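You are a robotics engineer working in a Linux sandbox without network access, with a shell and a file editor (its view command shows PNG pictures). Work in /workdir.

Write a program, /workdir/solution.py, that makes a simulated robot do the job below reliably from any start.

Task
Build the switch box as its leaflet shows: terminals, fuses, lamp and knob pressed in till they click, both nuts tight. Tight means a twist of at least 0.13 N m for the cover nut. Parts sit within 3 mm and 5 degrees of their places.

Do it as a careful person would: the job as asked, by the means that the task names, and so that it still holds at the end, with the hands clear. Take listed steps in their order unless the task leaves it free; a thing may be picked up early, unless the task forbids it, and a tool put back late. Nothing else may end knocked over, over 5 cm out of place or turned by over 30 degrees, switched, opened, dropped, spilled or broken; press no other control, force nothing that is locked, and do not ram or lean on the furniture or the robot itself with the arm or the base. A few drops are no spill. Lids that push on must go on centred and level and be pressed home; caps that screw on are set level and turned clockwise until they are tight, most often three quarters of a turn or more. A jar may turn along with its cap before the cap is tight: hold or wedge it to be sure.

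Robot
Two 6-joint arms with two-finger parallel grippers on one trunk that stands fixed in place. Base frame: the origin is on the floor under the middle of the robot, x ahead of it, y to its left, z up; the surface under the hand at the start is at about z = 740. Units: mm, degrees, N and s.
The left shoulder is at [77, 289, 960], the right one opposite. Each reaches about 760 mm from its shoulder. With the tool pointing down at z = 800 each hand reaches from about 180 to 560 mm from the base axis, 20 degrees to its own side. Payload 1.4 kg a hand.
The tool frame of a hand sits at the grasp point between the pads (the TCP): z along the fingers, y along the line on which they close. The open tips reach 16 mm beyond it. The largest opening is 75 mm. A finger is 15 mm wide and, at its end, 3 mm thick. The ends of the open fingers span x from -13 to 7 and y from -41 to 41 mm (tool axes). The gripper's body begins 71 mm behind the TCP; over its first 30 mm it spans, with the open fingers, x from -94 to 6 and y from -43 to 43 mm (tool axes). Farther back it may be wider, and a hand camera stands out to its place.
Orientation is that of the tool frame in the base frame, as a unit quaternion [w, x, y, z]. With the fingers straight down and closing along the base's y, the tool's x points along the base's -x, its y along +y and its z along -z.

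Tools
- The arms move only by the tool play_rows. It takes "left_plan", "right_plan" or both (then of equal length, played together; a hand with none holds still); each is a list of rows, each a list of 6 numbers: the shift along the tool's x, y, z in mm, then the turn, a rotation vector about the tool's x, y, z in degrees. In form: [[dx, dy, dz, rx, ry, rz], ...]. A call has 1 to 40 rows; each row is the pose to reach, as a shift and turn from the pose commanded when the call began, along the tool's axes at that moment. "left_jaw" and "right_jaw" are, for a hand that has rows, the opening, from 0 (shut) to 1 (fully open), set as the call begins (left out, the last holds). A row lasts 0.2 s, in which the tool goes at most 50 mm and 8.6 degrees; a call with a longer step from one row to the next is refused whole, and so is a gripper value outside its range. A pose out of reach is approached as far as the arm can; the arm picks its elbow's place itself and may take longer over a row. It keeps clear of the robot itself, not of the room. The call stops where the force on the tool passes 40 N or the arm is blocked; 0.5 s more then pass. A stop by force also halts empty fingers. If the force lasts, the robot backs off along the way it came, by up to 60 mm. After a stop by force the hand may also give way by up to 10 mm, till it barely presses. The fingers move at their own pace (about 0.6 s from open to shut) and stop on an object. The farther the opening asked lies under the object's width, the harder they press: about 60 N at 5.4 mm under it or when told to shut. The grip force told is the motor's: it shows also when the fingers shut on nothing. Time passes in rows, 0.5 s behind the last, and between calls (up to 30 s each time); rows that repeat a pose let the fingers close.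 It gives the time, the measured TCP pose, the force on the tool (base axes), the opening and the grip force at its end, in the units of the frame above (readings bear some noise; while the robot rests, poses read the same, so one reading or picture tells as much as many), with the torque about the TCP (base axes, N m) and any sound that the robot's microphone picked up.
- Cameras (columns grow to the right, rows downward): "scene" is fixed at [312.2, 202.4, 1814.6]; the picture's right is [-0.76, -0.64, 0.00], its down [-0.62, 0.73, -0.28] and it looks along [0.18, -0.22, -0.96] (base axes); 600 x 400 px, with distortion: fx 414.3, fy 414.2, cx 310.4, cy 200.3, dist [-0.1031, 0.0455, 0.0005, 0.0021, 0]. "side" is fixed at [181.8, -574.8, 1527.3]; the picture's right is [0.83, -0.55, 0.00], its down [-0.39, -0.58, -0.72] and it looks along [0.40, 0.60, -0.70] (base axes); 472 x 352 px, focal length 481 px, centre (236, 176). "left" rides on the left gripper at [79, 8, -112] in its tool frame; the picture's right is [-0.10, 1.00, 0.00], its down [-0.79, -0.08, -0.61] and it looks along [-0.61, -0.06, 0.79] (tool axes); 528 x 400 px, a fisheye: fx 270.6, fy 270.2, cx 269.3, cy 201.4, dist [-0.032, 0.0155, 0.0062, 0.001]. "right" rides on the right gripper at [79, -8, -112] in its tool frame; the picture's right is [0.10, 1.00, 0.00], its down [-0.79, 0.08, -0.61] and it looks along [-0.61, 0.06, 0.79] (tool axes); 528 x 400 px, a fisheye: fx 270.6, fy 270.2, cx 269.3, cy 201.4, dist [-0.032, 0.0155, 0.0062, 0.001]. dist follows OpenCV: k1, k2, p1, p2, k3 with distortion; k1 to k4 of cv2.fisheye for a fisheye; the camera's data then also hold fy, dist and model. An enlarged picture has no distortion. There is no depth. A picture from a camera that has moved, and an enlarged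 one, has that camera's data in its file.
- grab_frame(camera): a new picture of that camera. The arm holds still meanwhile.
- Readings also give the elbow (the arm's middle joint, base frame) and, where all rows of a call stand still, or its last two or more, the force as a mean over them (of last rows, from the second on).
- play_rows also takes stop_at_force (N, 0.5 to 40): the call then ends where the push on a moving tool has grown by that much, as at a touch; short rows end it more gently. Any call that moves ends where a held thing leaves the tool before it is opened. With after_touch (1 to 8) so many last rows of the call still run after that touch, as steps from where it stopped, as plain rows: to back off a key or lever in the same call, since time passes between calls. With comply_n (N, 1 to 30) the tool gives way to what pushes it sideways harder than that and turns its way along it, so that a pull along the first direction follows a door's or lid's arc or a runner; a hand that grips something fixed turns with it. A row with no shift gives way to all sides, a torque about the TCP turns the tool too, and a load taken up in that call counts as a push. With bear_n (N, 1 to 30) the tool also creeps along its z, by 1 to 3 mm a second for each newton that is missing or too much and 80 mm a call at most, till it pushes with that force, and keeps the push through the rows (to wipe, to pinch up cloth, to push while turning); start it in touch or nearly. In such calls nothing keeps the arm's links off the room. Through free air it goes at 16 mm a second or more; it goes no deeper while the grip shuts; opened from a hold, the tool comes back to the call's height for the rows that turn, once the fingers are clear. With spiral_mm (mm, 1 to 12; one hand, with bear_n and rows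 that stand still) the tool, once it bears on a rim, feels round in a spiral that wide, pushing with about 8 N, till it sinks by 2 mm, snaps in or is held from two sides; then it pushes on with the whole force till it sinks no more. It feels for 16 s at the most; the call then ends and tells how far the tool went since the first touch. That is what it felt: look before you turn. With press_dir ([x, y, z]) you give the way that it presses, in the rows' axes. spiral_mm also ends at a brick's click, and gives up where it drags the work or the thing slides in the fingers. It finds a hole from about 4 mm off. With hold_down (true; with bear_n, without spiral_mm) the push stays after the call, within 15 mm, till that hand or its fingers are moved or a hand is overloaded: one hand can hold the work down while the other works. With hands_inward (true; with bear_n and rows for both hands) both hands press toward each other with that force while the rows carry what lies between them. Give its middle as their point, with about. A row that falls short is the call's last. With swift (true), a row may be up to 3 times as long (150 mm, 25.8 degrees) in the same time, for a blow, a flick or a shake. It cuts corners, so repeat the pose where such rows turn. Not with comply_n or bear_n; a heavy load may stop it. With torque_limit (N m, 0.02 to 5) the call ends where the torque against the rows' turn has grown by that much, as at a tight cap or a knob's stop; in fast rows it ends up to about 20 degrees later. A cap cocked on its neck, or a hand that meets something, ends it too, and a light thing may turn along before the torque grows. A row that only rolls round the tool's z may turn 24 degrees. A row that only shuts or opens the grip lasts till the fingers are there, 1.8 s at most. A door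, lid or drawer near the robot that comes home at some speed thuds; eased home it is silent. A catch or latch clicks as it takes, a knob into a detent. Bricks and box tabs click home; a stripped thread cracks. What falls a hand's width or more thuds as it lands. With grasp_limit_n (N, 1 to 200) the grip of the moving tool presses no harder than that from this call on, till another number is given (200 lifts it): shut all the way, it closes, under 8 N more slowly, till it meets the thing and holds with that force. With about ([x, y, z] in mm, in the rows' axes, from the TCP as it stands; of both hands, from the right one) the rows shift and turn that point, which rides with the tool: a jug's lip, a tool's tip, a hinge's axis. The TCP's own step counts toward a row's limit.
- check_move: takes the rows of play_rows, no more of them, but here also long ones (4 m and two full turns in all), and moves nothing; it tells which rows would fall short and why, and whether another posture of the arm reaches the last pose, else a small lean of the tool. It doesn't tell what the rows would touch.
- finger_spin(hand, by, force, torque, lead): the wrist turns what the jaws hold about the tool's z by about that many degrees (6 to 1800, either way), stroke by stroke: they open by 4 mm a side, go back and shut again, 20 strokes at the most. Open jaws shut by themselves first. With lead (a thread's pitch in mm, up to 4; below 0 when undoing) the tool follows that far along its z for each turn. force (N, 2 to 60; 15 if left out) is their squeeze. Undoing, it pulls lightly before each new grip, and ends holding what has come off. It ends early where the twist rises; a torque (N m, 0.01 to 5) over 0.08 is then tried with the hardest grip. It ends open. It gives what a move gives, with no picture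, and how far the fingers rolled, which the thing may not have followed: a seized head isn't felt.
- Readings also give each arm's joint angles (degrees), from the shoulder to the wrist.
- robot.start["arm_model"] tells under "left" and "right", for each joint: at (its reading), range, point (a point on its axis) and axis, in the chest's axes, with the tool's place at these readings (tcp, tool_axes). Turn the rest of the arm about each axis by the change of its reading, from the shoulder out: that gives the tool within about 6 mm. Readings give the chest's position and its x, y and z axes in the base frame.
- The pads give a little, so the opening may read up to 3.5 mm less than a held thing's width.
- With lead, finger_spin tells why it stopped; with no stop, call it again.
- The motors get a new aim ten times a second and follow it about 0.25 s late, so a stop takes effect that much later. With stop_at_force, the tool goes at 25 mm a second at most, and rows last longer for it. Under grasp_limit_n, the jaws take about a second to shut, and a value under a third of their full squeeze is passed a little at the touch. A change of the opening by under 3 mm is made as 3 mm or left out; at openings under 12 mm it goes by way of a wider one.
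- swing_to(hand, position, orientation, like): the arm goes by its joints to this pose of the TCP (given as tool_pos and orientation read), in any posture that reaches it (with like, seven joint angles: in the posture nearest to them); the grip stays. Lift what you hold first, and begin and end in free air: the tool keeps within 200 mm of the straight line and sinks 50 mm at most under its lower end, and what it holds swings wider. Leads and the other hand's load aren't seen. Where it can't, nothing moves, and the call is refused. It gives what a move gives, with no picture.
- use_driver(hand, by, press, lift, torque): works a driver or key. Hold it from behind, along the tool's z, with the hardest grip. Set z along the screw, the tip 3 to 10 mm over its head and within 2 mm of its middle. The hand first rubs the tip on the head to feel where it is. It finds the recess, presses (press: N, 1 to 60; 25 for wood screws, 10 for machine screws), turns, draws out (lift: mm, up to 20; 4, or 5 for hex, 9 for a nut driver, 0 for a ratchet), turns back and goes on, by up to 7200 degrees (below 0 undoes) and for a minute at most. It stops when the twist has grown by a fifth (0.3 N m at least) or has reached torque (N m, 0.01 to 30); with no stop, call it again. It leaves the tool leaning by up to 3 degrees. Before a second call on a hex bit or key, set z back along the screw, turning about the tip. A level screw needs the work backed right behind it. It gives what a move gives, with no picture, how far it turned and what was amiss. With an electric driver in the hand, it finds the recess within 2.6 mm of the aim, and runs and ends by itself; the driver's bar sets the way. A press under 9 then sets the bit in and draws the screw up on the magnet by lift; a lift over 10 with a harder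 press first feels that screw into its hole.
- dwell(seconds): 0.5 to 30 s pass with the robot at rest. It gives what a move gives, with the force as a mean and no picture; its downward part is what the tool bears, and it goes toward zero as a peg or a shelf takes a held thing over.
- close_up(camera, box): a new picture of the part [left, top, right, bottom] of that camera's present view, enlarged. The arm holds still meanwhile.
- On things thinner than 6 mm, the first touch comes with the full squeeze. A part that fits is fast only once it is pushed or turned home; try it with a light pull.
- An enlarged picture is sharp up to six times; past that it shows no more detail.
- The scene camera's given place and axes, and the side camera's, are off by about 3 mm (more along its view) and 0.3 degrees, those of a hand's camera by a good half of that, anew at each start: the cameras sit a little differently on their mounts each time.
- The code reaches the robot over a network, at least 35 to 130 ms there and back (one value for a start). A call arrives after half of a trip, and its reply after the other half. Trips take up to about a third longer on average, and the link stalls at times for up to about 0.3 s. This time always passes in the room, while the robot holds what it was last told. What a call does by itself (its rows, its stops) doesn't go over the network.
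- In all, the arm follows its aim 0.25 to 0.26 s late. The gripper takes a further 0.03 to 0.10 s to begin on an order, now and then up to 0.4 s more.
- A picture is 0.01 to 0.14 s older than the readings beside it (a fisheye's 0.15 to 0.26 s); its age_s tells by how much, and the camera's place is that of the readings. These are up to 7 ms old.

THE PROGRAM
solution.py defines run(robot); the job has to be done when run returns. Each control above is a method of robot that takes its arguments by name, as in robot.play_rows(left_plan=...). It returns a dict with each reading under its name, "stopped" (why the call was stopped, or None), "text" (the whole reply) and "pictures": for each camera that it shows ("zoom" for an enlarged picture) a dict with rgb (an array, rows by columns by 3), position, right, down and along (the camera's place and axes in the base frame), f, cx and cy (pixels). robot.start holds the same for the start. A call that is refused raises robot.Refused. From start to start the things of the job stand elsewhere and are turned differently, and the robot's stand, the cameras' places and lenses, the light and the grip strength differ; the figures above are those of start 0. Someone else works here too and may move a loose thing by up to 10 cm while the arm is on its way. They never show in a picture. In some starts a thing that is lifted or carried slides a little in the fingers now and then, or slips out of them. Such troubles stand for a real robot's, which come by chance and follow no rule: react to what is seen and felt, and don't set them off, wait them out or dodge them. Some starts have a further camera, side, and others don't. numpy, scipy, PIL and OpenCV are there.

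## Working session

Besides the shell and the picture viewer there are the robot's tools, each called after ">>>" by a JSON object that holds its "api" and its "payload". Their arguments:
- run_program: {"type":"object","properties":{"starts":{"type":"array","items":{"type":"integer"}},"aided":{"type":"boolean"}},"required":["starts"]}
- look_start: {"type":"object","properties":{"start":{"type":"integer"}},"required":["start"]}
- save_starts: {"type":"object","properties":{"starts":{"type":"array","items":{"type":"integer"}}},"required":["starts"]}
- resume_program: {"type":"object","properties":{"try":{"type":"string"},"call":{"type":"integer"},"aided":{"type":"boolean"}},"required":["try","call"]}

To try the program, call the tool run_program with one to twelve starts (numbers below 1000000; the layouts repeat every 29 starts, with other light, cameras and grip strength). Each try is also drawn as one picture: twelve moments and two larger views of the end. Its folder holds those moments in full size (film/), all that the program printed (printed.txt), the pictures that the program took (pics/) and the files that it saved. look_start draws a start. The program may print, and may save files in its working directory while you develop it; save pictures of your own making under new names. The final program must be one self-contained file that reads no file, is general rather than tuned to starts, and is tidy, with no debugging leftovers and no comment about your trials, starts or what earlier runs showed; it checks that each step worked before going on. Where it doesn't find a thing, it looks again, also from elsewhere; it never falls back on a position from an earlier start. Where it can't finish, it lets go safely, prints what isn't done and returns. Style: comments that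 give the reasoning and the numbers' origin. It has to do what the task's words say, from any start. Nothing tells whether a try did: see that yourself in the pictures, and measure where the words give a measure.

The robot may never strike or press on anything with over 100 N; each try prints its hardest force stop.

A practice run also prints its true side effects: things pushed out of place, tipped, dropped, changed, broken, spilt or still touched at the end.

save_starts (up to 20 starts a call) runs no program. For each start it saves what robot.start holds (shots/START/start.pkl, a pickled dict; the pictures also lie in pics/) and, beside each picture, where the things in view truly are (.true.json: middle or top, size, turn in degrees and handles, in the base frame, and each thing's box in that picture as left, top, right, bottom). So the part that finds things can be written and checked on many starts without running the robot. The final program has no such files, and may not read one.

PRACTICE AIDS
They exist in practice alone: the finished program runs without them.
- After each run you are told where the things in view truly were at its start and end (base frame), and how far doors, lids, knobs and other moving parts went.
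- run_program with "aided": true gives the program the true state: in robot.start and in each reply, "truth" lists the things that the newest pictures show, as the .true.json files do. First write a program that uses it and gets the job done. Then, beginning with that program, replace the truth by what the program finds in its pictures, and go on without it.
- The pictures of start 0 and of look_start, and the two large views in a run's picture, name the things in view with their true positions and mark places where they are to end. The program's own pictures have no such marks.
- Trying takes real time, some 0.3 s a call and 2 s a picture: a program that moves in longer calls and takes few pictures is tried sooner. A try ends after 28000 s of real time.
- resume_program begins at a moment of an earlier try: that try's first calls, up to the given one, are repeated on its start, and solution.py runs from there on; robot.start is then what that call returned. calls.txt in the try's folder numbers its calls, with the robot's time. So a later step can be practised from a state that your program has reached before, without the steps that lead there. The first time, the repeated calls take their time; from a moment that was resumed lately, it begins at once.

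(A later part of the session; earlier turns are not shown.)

```bash
cd /workdir; cat lib/things.py
```

```text
from arm import *

# ----------------------------------------------------------------------------------------------------
# The parts and the bench
# ----------------------------------------------------------------------------------------------------

UPRIGHT, ON_SIDE, ON_END, UPSIDE_DOWN = (turn(v) for v in (0 * X, 90 * X, 90 * Y, 180 * X))
BOARD_TOP = 752.0       # the table's height, as the task gives it, and the board's thickness


class Kind:
    """A kind of part: its shape, the ways it lies, those it may be laid down in, and how it can be gripped.

    A grip is the line on which the fingers close, the point between them and the part's width there. The first
    `seating` grips leave the fingers room at the part's seat."""

    def __init__(self, name, shape, lies, rests, grips, seating, likeness, weight=0.0):
        self.name, self.shape, self.weight = name, shape, weight
        self.lies, self.rests = ([shift(-Z * apply(T, shape.corners)[:, 2].min()) @ T for T in ways]
                                 for ways in (lies, rests))
        self.twins = np.array([turn(Z * 360 * k / likeness) for k in range(likeness)])     # turns that don't show
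        self.round = likeness > 2
        self.radius = norm(shape.corners).max()
        self.foot, self.crown = shape.low[2] * Z, np.r_[grips[0][1][:2], shape.high[2]]
        grasps = []
        for (k, (line, point, width)), lean, depth in itertools.product(enumerate(grips), range(0, 360, 5), (1.5, 4, 7, 10)):
            for closing in (line, -line) if line[2] or likeness == 1 else (line,):
                along = rot(line * lean) @ (X if line[2] else -Z)
                G = frame(np.c_[np.cross(closing, along), closing, along], point + (depth - TIP) * along)
                if shape.distance(apply(G, SKIN + SKIN_OPENING * width)).min() > 0:
                    grasps.append((G, width, depth, k < seating))
        self.grasps, self.widths, self.depths, self.seats_by = (np.array(v) for v in zip(*grasps))

    def up(self, T):
        """The direction of the part at T that would be straight up in the lie that it is nearest to."""
        ups = np.vstack([(T @ self.twins)[:, :3, :3] @ lie[2, :3] for lie in (UPRIGHT, *self.lies)])
        return ups[ups[:, 2].argmax()]

    def nearest_twin(self, T, like):
        """The pose that looks the same as T and is turned least from `like`."""
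        if self.round:
            side = inv(T) @ like
            return T @ turn(Z * np.degrees(np.arctan2(side[1, 0] - side[0, 1], side[0, 0] + side[1, 1])))
        return min(T @ self.twins, key=lambda twin: norm(rvec(inv(like) @ twin)))


EVERY_WAY = (ON_SIDE, UPRIGHT, UPSIDE_DOWN, ON_END)
TERMINAL = Kind('terminal', terminal_shape(), EVERY_WAY, (UPRIGHT, ON_SIDE),
                [(X, 3 * Z, 40), (X, 8 * Z, 40), (Y, 4 * Z, 14), (Z, 3 * Z, 22)], 2, 2)
FUSE = Kind('fuse', fuse_shape(), (ON_SIDE, UPSIDE_DOWN, ON_END), (ON_SIDE, ON_END),
            [(X, 5 * Z, 42), (Y, 6 * Z, 18), (Z, 5 * Z, 18)], 2, 2)
GROMMET = Kind('grommet', grommet_shape(), (UPRIGHT, ON_SIDE, UPSIDE_DOWN, ON_END), (UPRIGHT, ON_SIDE),
               [(Y, 4 * Z, 13), (X, 0 * Z, 28), (Z, 0 * Z, 25)], 1, 2)
NUT = Kind('nut', nut_shape(), (UPRIGHT, UPSIDE_DOWN, ON_SIDE), (UPRIGHT, UPSIDE_DOWN, ON_SIDE),
           [(X, 2.5 * Z, 21.4)], 1, 24)
KNOB = Kind('knob', knob_shape(), (UPRIGHT, UPSIDE_DOWN, ON_SIDE), (UPRIGHT, UPSIDE_DOWN, ON_SIDE),
            [(X, 0 * Z, 27.4)], 1, 24)
LAMP = Kind('lamp', lamp_shape(), (UPRIGHT, ON_SIDE), (UPRIGHT,), [(X, 10 * Z, 17.5)], 1, 24)
COVER = Kind('cover', cover_shape(), (UPRIGHT,), (), [(Y, np.array([10, 0, 15.0]), 60)], 1, 1, 2.1)


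class Part:
    """A part and its pose (None while that is unknown). It is `seated` once it has entered its seat."""

    def __init__(self, name, kind, tone, T=None):
        self.name, self.kind, self.tone, self.T = name, kind, tone, T
        self.seated = self.done = False


class Seat:
    """Where a part belongs, in the box's frame, and how it gets there.

    It is lined up `gap` mm over its first touch, which is `entry` mm over the seat, to `within` (see Arm.settle);
    it has least play along `tight`. It then slides freely down to `loose` mm over the seat, and is made fast by a
    'click', by its 'thread' or by a light 'push'."""

    def __init__(self, p, fastening, entry, loose, tight=(X, Y), within=(0.6, 2.5, 1.2, 1.2), gap=4.0):
        self.T, self.fastening, self.entry, self.loose = shift(p), fastening, entry, loose
        self.tight, self.within, self.gap = tight, within, gap


class Bench:
    """Where everything is. The box stands loose on the board, and is in `doubt` by some mm after a touch."""

    def __init__(self, parts, board=None, box=None):
        self.parts, self.board, self.box, self.doubt = parts, board, box, 0.3
        self.ghosts = []        # kinds and places of parts that were not there when a hand came for them
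        self.cover = next(part for part in parts if part.kind is COVER)

    def at(self, x, y, z):
        return self.board @ shift((x, y, z))

    def landmark(self):
        """The shape that tells best where the box is, and its pose."""
        return (COVER.shape, self.cover.T) if self.cover.seated else (BOX, self.box)

    def move_box(self, old, new):
        """Moves the box, with all that is in it, on the level as a landmark has moved."""
        change = shift((new - old)[:3, 3] * [1, 1, 0]) @ turn(Z * rvec(new @ inv(old))[2], old[:3, 3])
        self.box, self.doubt = change @ self.box, 0.3
        for part in self.parts:
            if part.seated:
                part.T = change @ part.T

    def solids(self, but=None):
        """The things that must not be touched and those that had better not be, as shapes with their poses."""
        fixed, loose = [(BOX, self.box), (FIXTURES, self.board)], [(SURROUNDINGS, self.board)]
        for part in self.parts:
            if part is not but and part.T is not None:
                (fixed if part.seated or part.kind is COVER else loose).append((part.kind.shape, part.T))
        return fixed, loose

    def floor(self, points, but=None):
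        """The height of the fixed things under each point."""
        fixed = [(GROUND, self.board)] + self.solids(but)[0]
        return np.max([shape.top(apply(inv(T), points)) + T[2, 3] for shape, T in fixed], axis=0)

    def clearance(self, points, but=None, doubt=0.0):
        """How far points, each in `doubt` by so many mm, keep from the ground, fixed things and loose ones."""
        doubt = doubt + np.zeros(len(points))
        gaps = []
        for group in ([(GROUND, self.board)], *self.solids(but)):
            gap = 25.0
            for shape, T in group:
                local = (points - T[:3, 3]) @ T[:3, :3]
                near = ((local > shape.low - gap) & (local < shape.high + gap)).all(axis=1)
                if near.any():
                    gap = min(gap, (shape.distance(local[near]) - doubt[near]).min())
            gaps.append(gap)
        return gaps

    def gripper_clearance(self, T, openings, but=None):
        """The same for the gripper at T. A degree's error in its lean puts its far ends in doubt."""
        points = np.vstack([apply(T, SKIN + SKIN_OPENING * opening) for opening in openings])
        low = points[:, 2] < self.box[2, 3] + 110
        return self.clearance(points[low], but, np.tile(0.017 * norm(SKIN - TIP * Z), len(openings))[low])

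    def free_spots(self, part, count=12):
        """Places on the board with room to lay a part down, well apart; roomy ones near the robot come first."""
        ring = np.array([(0, 0, 10), *[rot(Z * a) @ (r, 0, 10) for a in range(0, 360, 30) for r in (12, 25)]])
        grid = np.array(list(itertools.product(range(-130, 120, 20), range(-290, 291, 20), [0])))
        points = apply(self.board, (grid[:, None] + ring).reshape(-1, 3))
        room = np.full(len(points), 40.0)
        for shape, T in sum(self.solids(part), []):
            local = apply(inv(T), points)
            near = ((local > shape.low - 40) & (local < shape.high + 40)).all(axis=1)
            room[near] = np.minimum(room[near], shape.distance(local[near]))
        room = room.reshape(len(grid), -1).min(axis=1)
        worth, spots = np.where(room > 10, 100 + room - 0.15 * grid[:, 0], 0), []
        while len(spots) < count and worth.max() > 0:
            spots.append(grid[worth.argmax()])
            worth[norm(grid - spots[-1]) < 65] = 0
        return [self.at(*spot) for spot in spots]

    def stands(self, kind):
        """The poses in which the board's fixtures hold this kind of part."""
        if kind is FUSE:
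            return [self.at(x, y, NEST_TOP + 4) for x, y in NESTS]
        return [self.at(*LAMP_RING, 16)] if kind is LAMP else []

    def free_nests(self, part):
        nests = self.stands(FUSE) if part.kind is FUSE else []
        return [T for T in nests if self.clearance(apply(T, FUSE.shape.skin), part)[2] > 5]


# ----------------------------------------------------------------------------------------------------
# Planning: which hand takes a part how, and where it is laid down to be taken anew
# ----------------------------------------------------------------------------------------------------

LIFT = 55.0             # takes a part's foot from the box's floor over its rim
PICK_ROOM, RELEASE_ROOM = (14.0, 7.0), (14.0, 9.0, 5.0)     # how much wider than a part the fingers come, and leave
# The pads square a part that they take a little askew, which helps with one that is hard to get at.
SKEWS = np.array([turn(10 * tilt) @ turn(yaw * Z) for tilt in (0 * X, X, -X, Y, -Y) for yaw in (0, 14, -14, 28, -28)])


class Move:
    """A part that `lies` somewhere is taken so that it comes to be at `start`, and is put at `end`.

    The tool is at `grasp` in the part's frame, and its fingers come `room` mm wider than the part."""

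    def __init__(self, arm, part, index, lies, start, end, room, last):
        self.arm, self.part, self.index, self.room, self.last = arm, part, index, room, last
        self.lies, self.start, self.end = lies, start, end
        self.grasp, self.width = part.kind.grasps[index], part.kind.widths[index]
        self.nested = part.kind is FUSE and end[2, 2] > 0.9 and not last


def shortfall(value, enough, least):
    """A cost that grows from 0 where a value is `enough` to 1 at its `least`, and bars anything below."""
    return np.where(value < least, np.inf, np.clip((enough - value) / (enough - least), 0, 1) ** 2)


class Place:
    """A pose in which a part may lie, the `poses` in which it can be held there, and the `costs` of that."""

    def __init__(self, T, poses, costs, rooms, toll=np.inf):
        self.T, self.poses, self.costs, self.rooms, self.toll = T, poses, costs, rooms, toll
        self.checked = np.zeros(costs.shape[2], bool)       # the grasps whose collisions are in the costs


class Planner:
    """Finds the cheapest chain of moves that takes a part to its seat.

    A move costs 1, and more with little room for the joints or the gripper. Reach is worked out for every
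    place and grasp at once; collisions, which take longer, only for the places that a best chain uses.
    A `bold` planner may take the part askew and push its neighbours aside a little."""

    def __init__(self, bench, arms, part, bold):
        self.bench, self.arms, self.part, self.kind = bench, arms, part, part.kind
        self.bold, self.lows = bold, {}

    def place(self, T, floor, rooms, toll=np.inf, skews=SKEWS[:1]):
        """A place with its costs by arm, pose and grasp, as if nothing but a level floor were in the way."""
        kind = self.kind
        poses = ((shift(T[:3, 3]) @ skews @ frame(T[:3, :3]))[:, None] @ kind.twins).reshape(-1, 4, 4)
        tools = poses[:, None] @ kind.grasps
        key = (poses[:, 2] - [0, 0, 0, floor]).round(2).tobytes()
        if key not in self.lows:
            up = tools[..., 2, :3]
            self.lows[key] = (up @ SKIN_HULL.T).min(axis=-1) + tools[..., 2, 3] - floor - np.abs(up[..., 1]) * kind.widths / 2
        open_to = (self.lows[key] > 0) & (tools[..., 2, 2] < -0.35)
        costs = np.full((len(self.arms), *open_to.shape), np.inf, np.float32)
        for cost, arm in zip(costs, self.arms):
            room = np.minimum(*(joint_room(arm.joints(shift(Z * z) @ tools[open_to])) for z in (0, LIFT)))
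            cost[open_to] = 0.8 * shortfall(room, 9, 1.5) + 0.1 * (1 + tools[open_to][:, 2, 2])
        askew = [(norm(rvec(skew)) / 22) ** 2 + 0.3 * (abs(skew[2, 2]) < 0.999) for skew in skews]
        return Place(T, poses, costs + np.repeat(askew, len(kind.twins))[:, None].astype(np.float32), rooms, toll)

    def crowd_cost(self, place, pose, g):
        """The cost of the gripper's nearness to other things, with the best of the place's openings."""
        T, width, options = place.poses[pose] @ self.kind.grasps[g], self.kind.widths[g], []
        for k, room in enumerate(place.rooms):
            opening = min(width + room, FULL_OPENING)
            ground, fixed, loose = self.bench.gripper_clearance(T, [opening, width], self.part)
            own = self.kind.shape.distance(apply(inv(place.T) @ T, SKIN + SKIN_OPENING * opening)).min()
            options.append((0.3 * shortfall(ground, 3, 0.3) + shortfall(fixed, 5, 0.3) + shortfall(own, 2, 0.5) + 0.3 * k
                            + (15 * shortfall(loose, 4, -15) if self.bold else 1.5 * shortfall(loose, 4, -2)), room))
            if options[0][0] < 0.3:
                break
        return min(options)

    def add_crowding(self, place, wanted):
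        """Adds the collisions' costs for each wanted grasp's most promising poses, and bars its others."""
        costs = place.costs
        for g in np.flatnonzero(wanted & ~place.checked & np.isfinite(costs).any(axis=(0, 1))):
            best = np.full(len(self.arms), np.inf)
            for rank, pose in enumerate(np.argsort(costs[:, :, g].min(axis=0))):
                if rank < 30 and (costs[:, pose, g] < best - 0.03).any():
                    costs[:, pose, g] += self.crowd_cost(place, pose, g)[0]
                    best = np.minimum(best, costs[:, pose, g])
                else:
                    costs[:, pose, g] = np.inf
        place.checked |= wanted

    def stops(self):
        """The poses in which the part can be laid down on the way, each with a toll for how shaky it is."""
        yaws = [turn(Z * a) for a in range(0, 360, 30)]
        stops = [(T, 0.2) for T in self.bench.free_nests(self.part)]
        for spot, rest in itertools.product(self.bench.free_spots(self.part), self.kind.rests):
            level = abs(rest[2, 2]) > 0.9
            stops += [(spot @ yaw @ rest, 0.1 if rest[2, 3] < 15 else 0.6)
                      for yaw in (yaws if not level else yaws[:1] if self.kind.round else yaws[:6])]
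        return stops

    def goal(self, seat):
        """The seat as a place. Upright fingers press best, and a nut needs long strokes."""
        kind, T = self.kind, self.bench.box @ seat.T
        place = self.place(T, self.bench.box[2, 3], RELEASE_ROOM[-1:])
        place.costs += np.where(kind.seats_by, 0.5 * (1 + kind.grasps[:, 2, 2]), np.inf)
        if seat.fastening == 'thread':
            place.costs += [[shortfall(strokes(arm, T, kind.grasps)[1], 200, 60)] for arm in self.arms]
        return place

    def plan(self, seat, avoid):
        """The chain of moves to the seat, or None. Holds (arm, grasp) to `avoid` are those that have failed."""
        kind, top = self.kind, self.bench.box[2, 3]
        fees = np.tile(1 + 0.25 * shortfall(kind.depths, 9, 0), (len(self.arms), 1))
        for arm, g in avoid:
            fees[self.arms.index(arm)] += 0.6 * self.like(g) * (kind.widths == kind.widths[g])
        places = [self.place(self.part.T, top - BOARD, PICK_ROOM, skews=SKEWS if self.bold else SKEWS[:1]), self.goal(seat)]
        cost, chain = self.search(places, fees.ravel())
        if cost > 2.3:          # two moves cost at least that
            places += [self.place(T, top, PICK_ROOM[:1], toll) for T, toll in self.stops()]
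            cost, chain = self.search(places, fees.ravel())
        return chain and [self.move(places[a], hold, places[b], b == 1) for a, hold, b in chain]

    def like(self, g):
        """Which grasps come from about the same side as this one."""
        return norm(self.kind.grasps[:, :3, 2] - self.kind.grasps[g, :3, 2]) < 0.2

    def search(self, places, fees):
        """The cheapest chain whose collisions have all been looked into, and its cost."""
        table = np.array([place.costs.min(axis=1).ravel() for place in places])
        while True:
            cost, chain = self.cheapest(table, fees, np.array([place.toll for place in places]))
            used = [(p, hold % len(self.kind.grasps)) for a, hold, b in chain or () for p in (a, b)]
            if all(places[p].checked[g] for p, g in used):
                return cost, chain
            for p, g in used:
                if not places[p].checked[g]:
                    self.add_crowding(places[p], self.like(g))
                    table[p] = places[p].costs.min(axis=1).ravel()

    @staticmethod
    def cheapest(table, fees, tolls):
        """Links (place, hold, place) from place 0 to place 1, given each place's cost for each hold."""
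        holds, stages, best = table[0] + fees, [], (np.inf, None)
        for length in range(1, 6):
            ends = holds + table[1]
            if ends.min() < best[0]:
                chain, hold, place = [], ends.argmin(), 1
                for came_from, brought_by in reversed(stages):
                    chain.insert(0, (came_from[hold], hold, place))
                    place = came_from[hold]
                    hold = brought_by[place]
                best = ends.min(), [(0, hold, place)] + chain
            if best[0] < length + 1.1:
                break
            laid = table + holds.astype(np.float32)
            taken = table + (laid.min(axis=1) + tolls).astype(np.float32)[:, None]
            stages.append((taken.argmin(axis=0), laid.argmin(axis=1)))
            holds = taken.min(axis=0) + fees
        return best

    def move(self, source, hold, goal, last):
        side, g = divmod(hold, len(self.kind.grasps))
        start, end = (place.costs[side, :, g].argmin() for place in (source, goal))
        room = self.crowd_cost(source, start, g)[1]
        move = Move(self.arms[side], self.part, g, source.T, source.poses[start], goal.poses[end], room, last)
        move.costs = (source.costs[side, :, g].min(), goal.costs[side, :, g].min())
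        return move


def strokes(arm, seat, grasps):
    """For each grasp of a nut on its stud, the longest clockwise stroke that the arm can follow: start, degrees."""
    yaws = np.arange(180, -180, -6)
    T = (seat @ np.array([turn(Z * yaw) for yaw in yaws]))[:, None] @ grasps
    follows = joint_room(arm.joints(T)) > 5
    run, longest, last = np.zeros((3, len(grasps)))
    for k in range(2 * len(yaws)):
        run = (run + 1) * follows[k % len(yaws)]
        last, longest = np.where(run > longest, k, last), np.maximum(run, longest)
    return 180 - 6 * (last - longest + 1), 6 * (longest - 1)
```

```bash
cd /workdir; cat lib/hands.py
```

```text
from finding import *

# ----------------------------------------------------------------------------------------------------
# What the hands do
# ----------------------------------------------------------------------------------------------------

PARKED = np.array([50, -15, 98, 80, 0, 0.0])     # the left arm's joints beside the board, out of the cameras' way
PADS = (TIP - 5) * Z                            # about where the pads hold a part
LIGHT_GRIP, HARDEST_GRIP = 15, 200              # limits in N; the fingers slip on a nut at about 0.006 N m for each N
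CLICK_FORCES = (8, 14, 20, 26, 31)              # N; for more, the aim would have to lead by more than the robot allows
PITCH, NUT_ROOM = 1.0, 9.0                      # an M6 thread; how much the fingers open to go back
TIGHTENING = 0.2                                # N m: half as much again as the task asks


class Mishap(Exception):
    """A step did not go as meant; the bench has to be looked at anew."""


def pointing(p, yaw=0.0, lean=0.0):
    """A tool pose: fingers down, then leaning away from the robot and turned about the vertical."""
    return frame(rot(Z * yaw) @ rot(-Y * lean) @ DOWN, p)


class Hand:
    """An arm at the bench, and the part that it holds."""

    def __init__(self, arm, bench):
        self.arm, self.bench, self.parked = arm, bench, PARKED * [SIDE[arm.hand], 1, 1, 1, 1, 1]
        # The part, its pose in the tool's frame, its width, and the tool's pose when it took the part.
        self.part, self.grip, self.width, self.taken_at = None, None, 0, None

    # Going about

    def clearance(self, T, opening):
        gaps = self.bench.gripper_clearance(T, [opening], self.part)
        if self.part:
            gaps += self.bench.clearance(apply(T @ self.grip, self.part.kind.shape.skin), self.part)
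        return min(gaps)

    def travel(self, q, opening=None):
        """Goes to the joints q through free air, the shoulder raising the arm on the way as far as is needed."""
        arm = self.arm
        if not arm.aim_known:
            arm.swing(arm.q)
        wide = max(arm.opening, opening or 0)
        enough = min(20, *(self.clearance(arm.tool(end), wide) - 1 for end in (arm.q, q)))
        for bump in (0, 3, 6, 10, 15, 22, 30):
            n = int(max((np.abs(q - arm.q) / [3.5, 3.5, 3.5, 5, 5, 6]).max(), bump / 1.5)) + 2
            share = (1 - np.cos(np.pi * np.arange(1, n + 1) / n)) / 2
            path = arm.q + np.outer(share, q - arm.q) - np.outer(np.sin(np.pi * share) ** 0.6 * bump, np.eye(6)[1])
            path[-1] = q
            if all(self.clearance(arm.tool(step), wide) > enough for step in path):
                break
        arm.follow(path, opening)

    def park(self):
        if np.abs(self.arm.q - self.parked).max() > 8:
            self.travel(self.parked)

    # Looking

    def look(self, points, but=None, margin=0):
        """A picture of these points in which the hand's load and all things but one count as screens."""
        view = self.arm.look(points, margin)
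        view.screens += [(part.kind.shape, part.T, 1.0) for part in self.bench.parts
                         if part is not but and part is not self.part and part.T is not None
                         and view.inside(view.project(part.T[:3, 3]), -150 - 10 * part.kind.radius)]
        if self.part and self.part is not but:
            view.screens.append((self.part.kind.shape, self.arm.tool() @ self.grip, 2.5))
        return view

    def sight(self, spot):
        """Learns where the tool and the box truly are from what shows of the box round a spot."""
        arm = self.arm
        shape, T = self.bench.landmark()
        eye, points = arm.camera()[:3, 3], apply(T, shape.points)
        # A cover in the hand hides all but the box's near wall, so that has to show from end to end.
        for cone, doubt in ((48, 0), (60, 3)) if self.part is self.bench.cover else ((30, 0), (42, 3)):
            view = self.look(np.vstack([points[angle(points - eye, spot - eye) < cone], spot]), margin=50)
            view.screens = [screen for screen in view.screens if screen[0] is not shape]
            view.screens += [] if shape is BOX else [(BOX, self.bench.box, 0.5)]
            seen = arm.learn(view, shape, T, play=self.bench.doubt + doubt)
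            if seen is not None:
                self.bench.move_box(T, seen)
                trace('box', untwist(inv(self.bench.board) @ self.bench.box))
                return
        raise Mishap('the %s hand does not find the box' % arm.hand)

    def viewpoints(self, spot, distances):
        """The joints at which the camera sees a spot past the open fingers, from one of these distances."""
        arm, poses = self.arm, []
        for yaw, lean, far in itertools.product(range(-120, 121, 20), range(-10, 51, 10), distances):
            T = pointing((0, 0, 0), yaw, lean)
            T = shift(spot - apply(T @ arm.mount, unit((0, -0.3, 1)) * far)) @ T
            if joint_room(ik(arm.hand, T)) > 4 and T[2, 3] > BOARD_TOP + 115 and T[0, 3] < spot[0] + 40:
                poses.append(T)
        return np.reshape([arm.joints(T) for T in poses], (-1, 6))

    def calibrate(self):
        """Learns the arm's errors from its own fingers and from views of the box in very different postures."""
        arm, joints = self.arm, self.viewpoints(apply(self.bench.box, 30 * Z), (230, 280))
        apart, found = 1000 - np.abs(joints[:, 3:] - [40, 0, 0]).sum(axis=1), 0
        for _ in range(9):
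            q = joints[apart.argmax()]
            apart = np.minimum(apart, norm((joints - q) * [2, 2, 1, 1, 1.5, 0.5]))
            self.travel(q, FULL_OPENING)
            if not found:
                view = arm.look(apply(arm.tool(), [(0, y, z) for y in (-55, 55) for z in (-15, 20)]))
                view.screens = []
                arm.learn(view, gripper_shape(arm.opening), np.eye(4), on_hand=True)
            view = self.look(apply(self.bench.box, BOX.corners), margin=0 if found else 150)
            found += arm.learn(view, BOX, self.bench.box) is not None
            if found == 5:
                return True
        return found > 1

    def overhead(self, spot, distances):
        """The joints from which the camera sees a spot from as straight above as the arm can get."""
        return min(self.viewpoints(spot, distances), default=self.arm.q,
                   key=lambda q: angle(self.arm.camera(q)[:3, 3] - spot, Z) + 0.1 * abs(q[5]))

    def look_over(self, spot, radius):
        """A picture of all that is round a spot."""
        self.travel(self.overhead(spot, (300, 340)), FULL_OPENING)
        return self.look(spot + np.array([rot(Z * a) @ X * radius for a in range(0, 360, 45)]))

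    def refit(self, part, starts, deviations):
        """The fit to a new picture of a part that should lie near one of these poses, the first by preference."""
        shape, fits = part.kind.shape, []
        view = self.look(apply(starts[0], shape.corners), part, 30)
        view.screens += [(BOX, self.bench.box, 0.5), (FIXTURES, self.bench.board, 0.3)]
        scale = view.f / norm((view.T - starts[0])[:3, 3])
        for T in starts:
            spread = level_spread(T, *deviations)
            tries = [T] + search(view, shape, T, 2.5 * max(deviations[:2]) * scale, (-8, 0, 8), 3)
            fits += [Fit([view], shape, start, spread, prior=T) for start in tries]
            for fit in fits[-len(tries):]:
                fit.worth = fit.evidence(view, 1.6 * scale) * (1 if T is starts[0] else 0.85) - 0.15 * fit.strain
        fit = max(fits, key=lambda fit: fit.worth)
        trace('refit', part.name, fit.count, fit.found, fit.strain, fit.T[:3, 3], (fit.T - starts[0])[:3, 3], rvec(fit.T @ inv(starts[0])), np.array([f.worth for f in fits]), view=view, items=[(shape, fit.T)])
        return fit

    def holding(self):
        """Whether the fingers stand as they should on the part. The pads give by about 1 mm."""
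        return abs(self.arm.opening + 1 - self.width) < 3

    def check_grip(self):
        """Measures how the part sits in the fingers. The pads square it; it can shift only in their plane."""
        arm, shape = self.arm, self.part.kind.shape
        if not self.holding():
            raise Mishap('the %s is not in the fingers' % self.part.name)
        view = self.look(apply(arm.tool() @ self.grip, shape.corners), self.part, 40)
        view.screens.append((BOX, self.bench.box, 0.5))
        spread = spread_in(inv(self.grip) @ shift(PADS), (3, 0.5, 3, 1, 6, 1))

        def best(swings, reach):
            priors = [arm.tool() @ turn(Y * swing, PADS) @ self.grip for swing in swings]
            fits = [Fit([view], shape, start, spread, prior=T) for T in priors for start in [T] + search(view, shape, T, reach, count=2)]
            return max(fits, key=lambda fit: fit.found - 0.005 * fit.strain)
        fit = best((0,), 30)
        if fit.found < 0.55:
            # Among many poses a wrong one may fit passably, so a big slide has to fit much better.
            slid = best(range(-30, 31, 10), 90)
            fit = slid if slid.found > max(0.55, fit.found + 0.12) else fit
        trace('grip', self.part.name, arm.opening, fit.count, fit.found, fit.strain, untwist(shift(-PADS) @ inv(arm.tool()) @ fit.T @ inv(self.grip) @ shift(PADS)), view=view, items=[(shape, fit.T)])
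        if fit.found < 0.35:
            raise Mishap('the %s does not sit in the fingers as it should' % self.part.name)
        self.grip = inv(arm.tool()) @ fit.T

    # Taking and leaving

    def reachable(self, T, opening, part, leeway):
        """Whether the tool can be at T to hold the part. Its clearance has a margin, which `leeway` takes back."""
        ground, fixed, _ = self.bench.gripper_clearance(T, [opening], part)
        return joint_room(self.arm.joints(T)) > 0 and min(ground, fixed) > -leeway

    def pick(self, part, move):
        """Takes a part. Returns False, with its pose put right, if it does not lie as the move needs it."""
        arm, kind = self.arm, part.kind
        opening = min(move.width + move.room, FULL_OPENING)
        self.travel(arm.joints(shift(Z * LIFT) @ move.start @ move.grasp), opening)
        # From above, a small part looks much the same when it is turned over, end for end.
        flipped = [] if kind is COVER else [move.lies @ turn(180 * X)]
        fit = self.refit(part, [move.lies] + flipped, (4, 1.5, 0.7 if angle(kind.up(move.lies), Z) < 1 else 4, 6))
        if fit.found < 0.42:
            self.bench.ghosts.append((kind, move.lies[:3, 3]))
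            raise Mishap('the %s is not where it was' % part.name)
        part.T = kind.nearest_twin(fit.T, move.lies)
        change = untwist(inv(move.lies) @ part.T)
        if norm(change[:3]) > 9 or norm(change[3:]) > 12:
            return False
        T = part.T @ inv(move.lies) @ move.start @ move.grasp
        above = shift(Z * (apply(part.T, kind.shape.corners)[:, 2].max() - apply(T, TIP * Z)[2] + 7)) @ T
        arm.go(above)
        arm.settle(above, TIP * Z, (min(1.5, move.room / 6), 4, 2, 2), 3)
        arm.go(T, 25)
        arm.settle(T, TIP * Z, (2, 2, 2.5, 2.5), 2)
        miss = arm.miss(T, TIP * Z)
        trace('at grasp', miss)
        if norm(miss[:3]) > 6:
            raise Mishap('the fingers meet something at the %s' % part.name)
        # The pads centre and square the part; what the tool misses in their plane stays.
        off = untwist(shift(-PADS) @ inv(arm.tool()) @ T @ shift(PADS)) * [1, 0, 1, 0, 1, 0]
        self.grip, self.width = shift(PADS) @ twist(off) @ shift(-PADS) @ inv(move.grasp), move.width
        arm.jaws(0, grasp_limit_n=HARDEST_GRIP)
        trace('shut', arm.opening, arm.squeeze)
        if not self.holding():
            arm.jaws(opening)
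            raise Mishap('the fingers miss the %s' % part.name)
        self.part, self.taken_at, part.T = part, T, None
        arm.load = kind.weight, self.grip[:3, 3]
        self.rise()
        return True

    def rise(self):
        self.arm.go(shift(Z * LIFT) @ self.arm.tool(), 50)

    def relax(self):
        self.arm.ramp(self.arm.slack_aim(), int(np.abs(self.arm.aim - self.arm.q).max() / 5) + 1)

    def release(self):
        """Takes the strain off the arm, opens the fingers as far as there is room and draws them straight up."""
        arm, part = self.arm, self.part
        arm.load = 0, None
        self.relax()
        roomy = (room for room in RELEASE_ROOM if min(self.bench.gripper_clearance(arm.tool(), [self.width + room], part)) > 1)
        arm.jaws(self.width + next(roomy, RELEASE_ROOM[-1]), grasp_limit_n=HARDEST_GRIP)
        self.part = None
        self.rise()

    def placing(self, end, tilts):
        """The tool's pose for putting the part, as it is held now, at `end`, with the first tilt that leaves room."""
        corners = self.part.kind.shape.corners
        for leeway, tilt in itertools.product((1, 3.5), tilts):
            T = end @ inv(self.grip) @ turn(Y * tilt, self.grip[:3, 3])
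            T = shift(Z * (apply(end, corners)[:, 2].min() - apply(T @ self.grip, corners)[:, 2].min())) @ T
            if self.reachable(T, self.width, self.part, leeway):
                return T
        raise Mishap('the %s has slid too far in the fingers' % self.part.name)

    def carry(self, end, tilts=(0,)):
        """Carries the part to above the pose `end` and checks how it is held. Returns the tool's pose at `end`."""
        T = self.placing(end, tilts)
        for _ in range(2):
            self.travel(self.arm.joints(shift(Z * LIFT) @ T))
            self.check_grip()
            before, T = T, self.placing(end, tilts)
            if norm(rvec(inv(before) @ T)) < 8:
                break
        return T

    def lay(self, move):
        """Lays the part down to take it anew. On the board it may land a little tilted, and then falls flat."""
        arm, part = self.arm, self.part
        T = self.carry(move.end, (0,) if move.nested else (0, 4, -4, 8, -8, 12, -12))
        foot = apply(inv(T), move.end[:3, 3] - Z * 10)
        if move.nested:
            arm.learn(self.look(apply(move.end, 2 * part.kind.shape.corners)), FIXTURES, self.bench.board, play=0.7)
        above = arm.raised(T, foot, 5) if not move.nested else shift(Z * 14) @ T
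        arm.go(above)
        arm.settle(above, foot, (1.2, 3, 2, 2) if move.nested else (5, 3, 2, 5), 3)
        if move.nested:
            arm.go(shift(-Z * 2) @ T, 20)
        else:
            arm.play(arm.lowering(2.5 - arm.miss(T, foot)[2], foot))
        miss = arm.miss(T, foot)
        trace('laid', miss, arm.force)
        self.release()
        part.T = shift(-miss[:3] * [1, 1, 0]) @ move.end

    def put_back(self):
        """Sets the part down where it was taken, however it sits in the fingers now."""
        points = apply(self.taken_at @ self.grip, self.part.kind.shape.skin)
        T = shift(Z * max(0, (self.bench.floor(points, self.part) - points[:, 2]).max() - 1)) @ self.taken_at
        self.travel(self.arm.joints(shift(Z * LIFT) @ T))
        self.arm.go(T, 30)
        self.release()

    def withdraw(self):
        """Leaves off whatever was going on, with the fingers empty, and parks."""
        arm = self.arm
        if self.part and (self.part.seated or arm.opening < 5):
            self.release()
        elif self.clearance(arm.tool(), arm.opening) < 20:
            self.relax()
            self.rise()
        if self.part:
            self.put_back()
        self.park()

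    # Seating

    def land(self, seat, end, aside):
        """Lines the part up over `end` (box's frame), a little aside, and lowers it past the first touch.

        Returns the tool's pose when the part is home and the part's foot in the tool's frame, or None if the arm
        would not stand where it should."""
        arm, bench = self.arm, self.bench

        def poised():
            foot = apply(self.grip, self.part.kind.foot)
            return arm.raised(bench.box @ shift(aside + Z * seat.entry) @ end @ inv(self.grip), foot, seat.gap), foot
        for _ in range(3):
            self.sight((bench.box @ end)[:3, 3])
            if norm(arm.miss(*poised())[:3]) < 6:
                break
            arm.go(poised()[0])
        self.check_grip()
        above, foot = poised()
        if norm(arm.miss(above, foot)[3:]) > 8 or arm.settle(above, foot, seat.within, 7) > 2.5:
            return None
        arm.play(arm.lowering(seat.gap + 7 - arm.miss(above, foot)[2], foot))
        bench.doubt = 2.0
        trace('landed', aside, arm.miss(bench.box @ end @ inv(self.grip), foot), arm.force, arm.q)
        return bench.box @ shift(aside) @ end @ inv(self.grip), foot

    def press(self, home, point, force, height=0.0):
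        """Presses down toward a height over the pose `home`. Returns the height that a point of the tool gets to."""
        self.arm.ramp(self.arm.pressing(shift(Z * height) @ home, point, force), 3)
        trace('press', force, self.arm.miss(home, point), self.arm.force, self.arm.sounds)
        return FLEX * force - self.arm.miss(home, point)[2]

    def enter(self, seat, end):
        """Gets the part started on its seat, trying a little to each side in turn, and slides it as far as it goes."""
        arm, landing = self.arm, None
        asides = [m * mm * axis for mm in (0.6, 1.2) for axis in seat.tight for m in (0, -1, 1)]
        for aside in asides[:9]:
            if not landing:
                self.carry(self.bench.box @ end)
            arm.sounds.clear()
            landing = self.land(seat, end, aside)
            if landing:
                home, foot = landing
                height = -arm.miss(home, foot)[2]
                # A chamfer may need a push to guide the part in.
                for force in (2, 7) if seat.fastening == 'click' else (2,):
                    if height > seat.entry - 1.8:
                        height = self.press(home, foot, force, seat.entry - 2)
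                if height < seat.entry - 1.8 and norm(arm.miss(home, foot)[:2]) < 5:
                    if height > seat.loose + 3:
                        arm.go(shift(Z * seat.loose) @ home, 25)
                        trace('slid', arm.miss(home, foot), arm.force)
                    return home, foot
                self.relax()
                arm.go(arm.raised(shift(Z * seat.entry) @ home, foot, seat.gap), 25)
            else:
                self.rise()
        raise Mishap('the %s does not go in' % self.part.name)

    def press_home(self, seat, home, point):
        """Presses a part home. Returns whether it is fast: has clicked, if it is to."""
        if seat.fastening != 'click':
            self.press(home, point, 5)
            return seat.fastening == 'push'
        for force in CLICK_FORCES:
            self.press(home, point, force)
            if any('snap' in sound for sound in self.arm.sounds):
                return True
        return False

    def insert(self, seat, move):
        """Puts the part on its seat and leaves it there. Returns whether it is fast."""
        part, end = self.part, inv(self.bench.box) @ move.end
        if seat.fastening == 'thread':
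            end = seat.T @ turn(Z * np.mean(self.stroke_ends(seat, move)))
        home, foot = self.enter(seat, end)
        part.T, part.seated = self.bench.box @ end, True
        move.end = part.T
        fast = self.press_home(seat, home, foot)
        self.release()
        return fast

    def inspect(self, part, seat, move):
        """Looks how a seated part stands, from where the hand seated it or else from above. Returns its height."""
        q = self.arm.joints(shift(Z * LIFT) @ frame(move.end[:3, :3], part.T[:3, 3]) @ move.grasp)
        for q in (q, self.overhead(part.T[:3, 3], (200, 240))):
            if np.abs(q - self.arm.q).max() > 12:
                self.travel(q)
            part.seated = part.kind is not COVER        # the cover is not to be checked against itself
            try:
                self.sight(part.T[:3, 3])
            finally:
                part.seated = True
            home = part.kind.nearest_twin(self.bench.box @ seat.T, part.T)
            # One picture can't tell a height from a shift toward the camera; but the seat leaves little room to shift.
            fit = self.refit(part, [shift(Z * share * seat.entry) @ home for share in (0, 0.5)], (0.3, 3, 0.7, 1.5))
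            off = untwist(inv(home) @ fit.T)
            trace('INSPECT', part.name, off, fit.found)
            if fit.found > 0.35 and norm(off[:2]) < 3:
                # The cover's holes have some play on the studs, about as much as a picture errs.
                part.T = home @ twist(off * [0.5, 0.5, 0, 0, 0, 0.5 * (not part.kind.round)])
                return off[2]
        part.seated = False
        raise Mishap('the %s is not on its seat' % part.name)

    def push(self, part, seat, move, height):
        """Presses a part home with the tips of the shut fingers. Returns whether it is fast."""
        arm = self.arm
        R = (move.end @ move.grasp)[:3, :3]
        point = np.array([0.5 - 6 * np.clip(10 * R[2, 0], -1, 1), 0, TIP])      # the tips' lower corner
        home = frame(R, apply(part.T, part.kind.crown) - R @ point)
        above = arm.raised(shift(Z * max(height, 0)) @ home, point, 5)
        arm.jaws(0)
        arm.go(above)
        arm.settle(above, point, (1.2, 3, 3, 5), 4)
        arm.sounds.clear()
        arm.play(arm.lowering(9 - arm.miss(above, point)[2], point))
        self.bench.doubt = 2.0
        fast = self.press_home(seat, home, point)
        self.relax()
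        arm.go(shift(Z * LIFT) @ move.end @ move.grasp, 50)
        return fast

    # Screwing

    def stroke_ends(self, seat, move):
        """The nut's yaws between which the arm can follow it, held by the move's grasp, and keep clear."""
        T = self.bench.box @ seat.T
        start, span = (value[0] for value in strokes(self.arm, T, move.grasp[None]))
        ends = []
        for sense in (1, -1):
            yaws = start - span / 2 + sense * np.arange(0, min(span / 2 - 3, 81), 8)
            clear = itertools.takewhile(lambda yaw: self.reachable(T @ turn(Z * yaw) @ move.grasp, move.width + NUT_ROOM, move.part, 1.5), yaws)
            ends.append([yaws[0], *clear][-1])
        return ends

    def screw(self, nut, seat, move, height):
        """Turns a nut down that stands `height` mm over its seat, and tightens it. Returns whether it is tight.

        It is run down by a grip so light that the fingers slip on it before the box would turn along."""
        arm, bench = self.arm, self.bench
        first, last = self.stroke_ends(seat, move)
        foot, opening, bias = apply(inv(move.grasp), NUT.foot), move.width + NUT_ROOM, np.zeros(3)
        if first - last < 30:
            raise Mishap('there is no room to turn the nut')

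        def pose(yaw, offset=(0, 0, 0)):
            return shift(offset) @ bench.box @ shift(Z * (max(height, 0) + 0.5)) @ seat.T @ turn(Z * yaw) @ move.grasp

        def sweep(start, end, step, offset=np.zeros(3)):
            share = np.linspace(0, 1, int(abs(end - start) / step) + 3)[1:]
            share = share / 2 + (1 - np.cos(np.pi * share)) / 4
            return [arm.joints(pose(start + (end - start) * s, offset * s)) for s in share]
        height = min(height - 0.5, seat.loose)
        self.travel(arm.joints(shift(Z * LIFT) @ pose(first)), opening)
        self.sight(nut.T[:3, 3])
        arm.go(pose(first, Z * 14))
        arm.settle(pose(first, Z * 14), foot, (1.5, 4, 2, 5), 3)
        arm.go(pose(first), 25)
        for count in itertools.count(1):
            if norm(arm.miss(pose(first), foot)[:3]) > 3:
                arm.settle(pose(first), foot, (2, 2, 3, 8), 3)
            bench.doubt = 2.0
            if height > 0:
                arm.load = -5, foot
                arm.follow([arm.q] * 4 + sweep(first, last, 12), 0, rests=2, swift=True, grasp_limit_n=LIGHT_GRIP)
                trace('stroke', count, height, arm.miss(pose(last), foot), arm.torque, arm.force, arm.opening, arm.squeeze)
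                # Fingers that slip round the nut also slide down it.
                height = min(height, 0 if height < 2 and arm.miss(pose(last), foot)[2] > 6 else np.inf)
            elif self.tighten(nut, move, first - last):
                return True
            held, arm.load = self.holding(), (0, None)
            height -= PITCH * (first - last) / 360
            # The quick way back ends a little off, and always alike.
            arm.follow([arm.q] * 2 + sweep(last, first, 16, bias), opening, swift=True)
            bias = np.clip(bias + 0.4 * arm.miss(pose(first), foot)[:3], -5, 5)
            trace('back', arm.miss(pose(first), foot), bias)
            if not held:
                raise Mishap('the fingers miss the nut')
            if height < -1:
                self.rise()
                return False
            if count % 5 == 0 or height <= 0:
                self.sight(nut.T[:3, 3])

    def tighten(self, nut, move, span):
        """One slow stroke with the hardest grip, pressing so that the box stays. Lets go if the nut gets tight."""
        arm, foot = self.arm, apply(inv(move.grasp), NUT.foot)
        arm.jaws(0, grasp_limit_n=HARDEST_GRIP)
        self.part, self.grip, start = nut, inv(move.grasp), arm.tool()
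        arm.load = -12, foot
        arm.follow([arm.q], rests=1)
        try:
            arm.follow([arm.joints(turn(-Z * degrees, apply(start, foot)) @ start) for degrees in np.arange(4, span, 4)],
                       torque_limit=TIGHTENING)
        except Blocked as stop:
            trace('tighten stop', stop, arm.torque, arm.force, arm.squeeze, arm.miss(start, foot), arm.sounds)
            if not self.holding():
                raise
            self.release()
            return True
        trace('tighten free', arm.torque, arm.force, arm.squeeze, arm.miss(start, foot), arm.sounds)
        self.part = None
        return False
```

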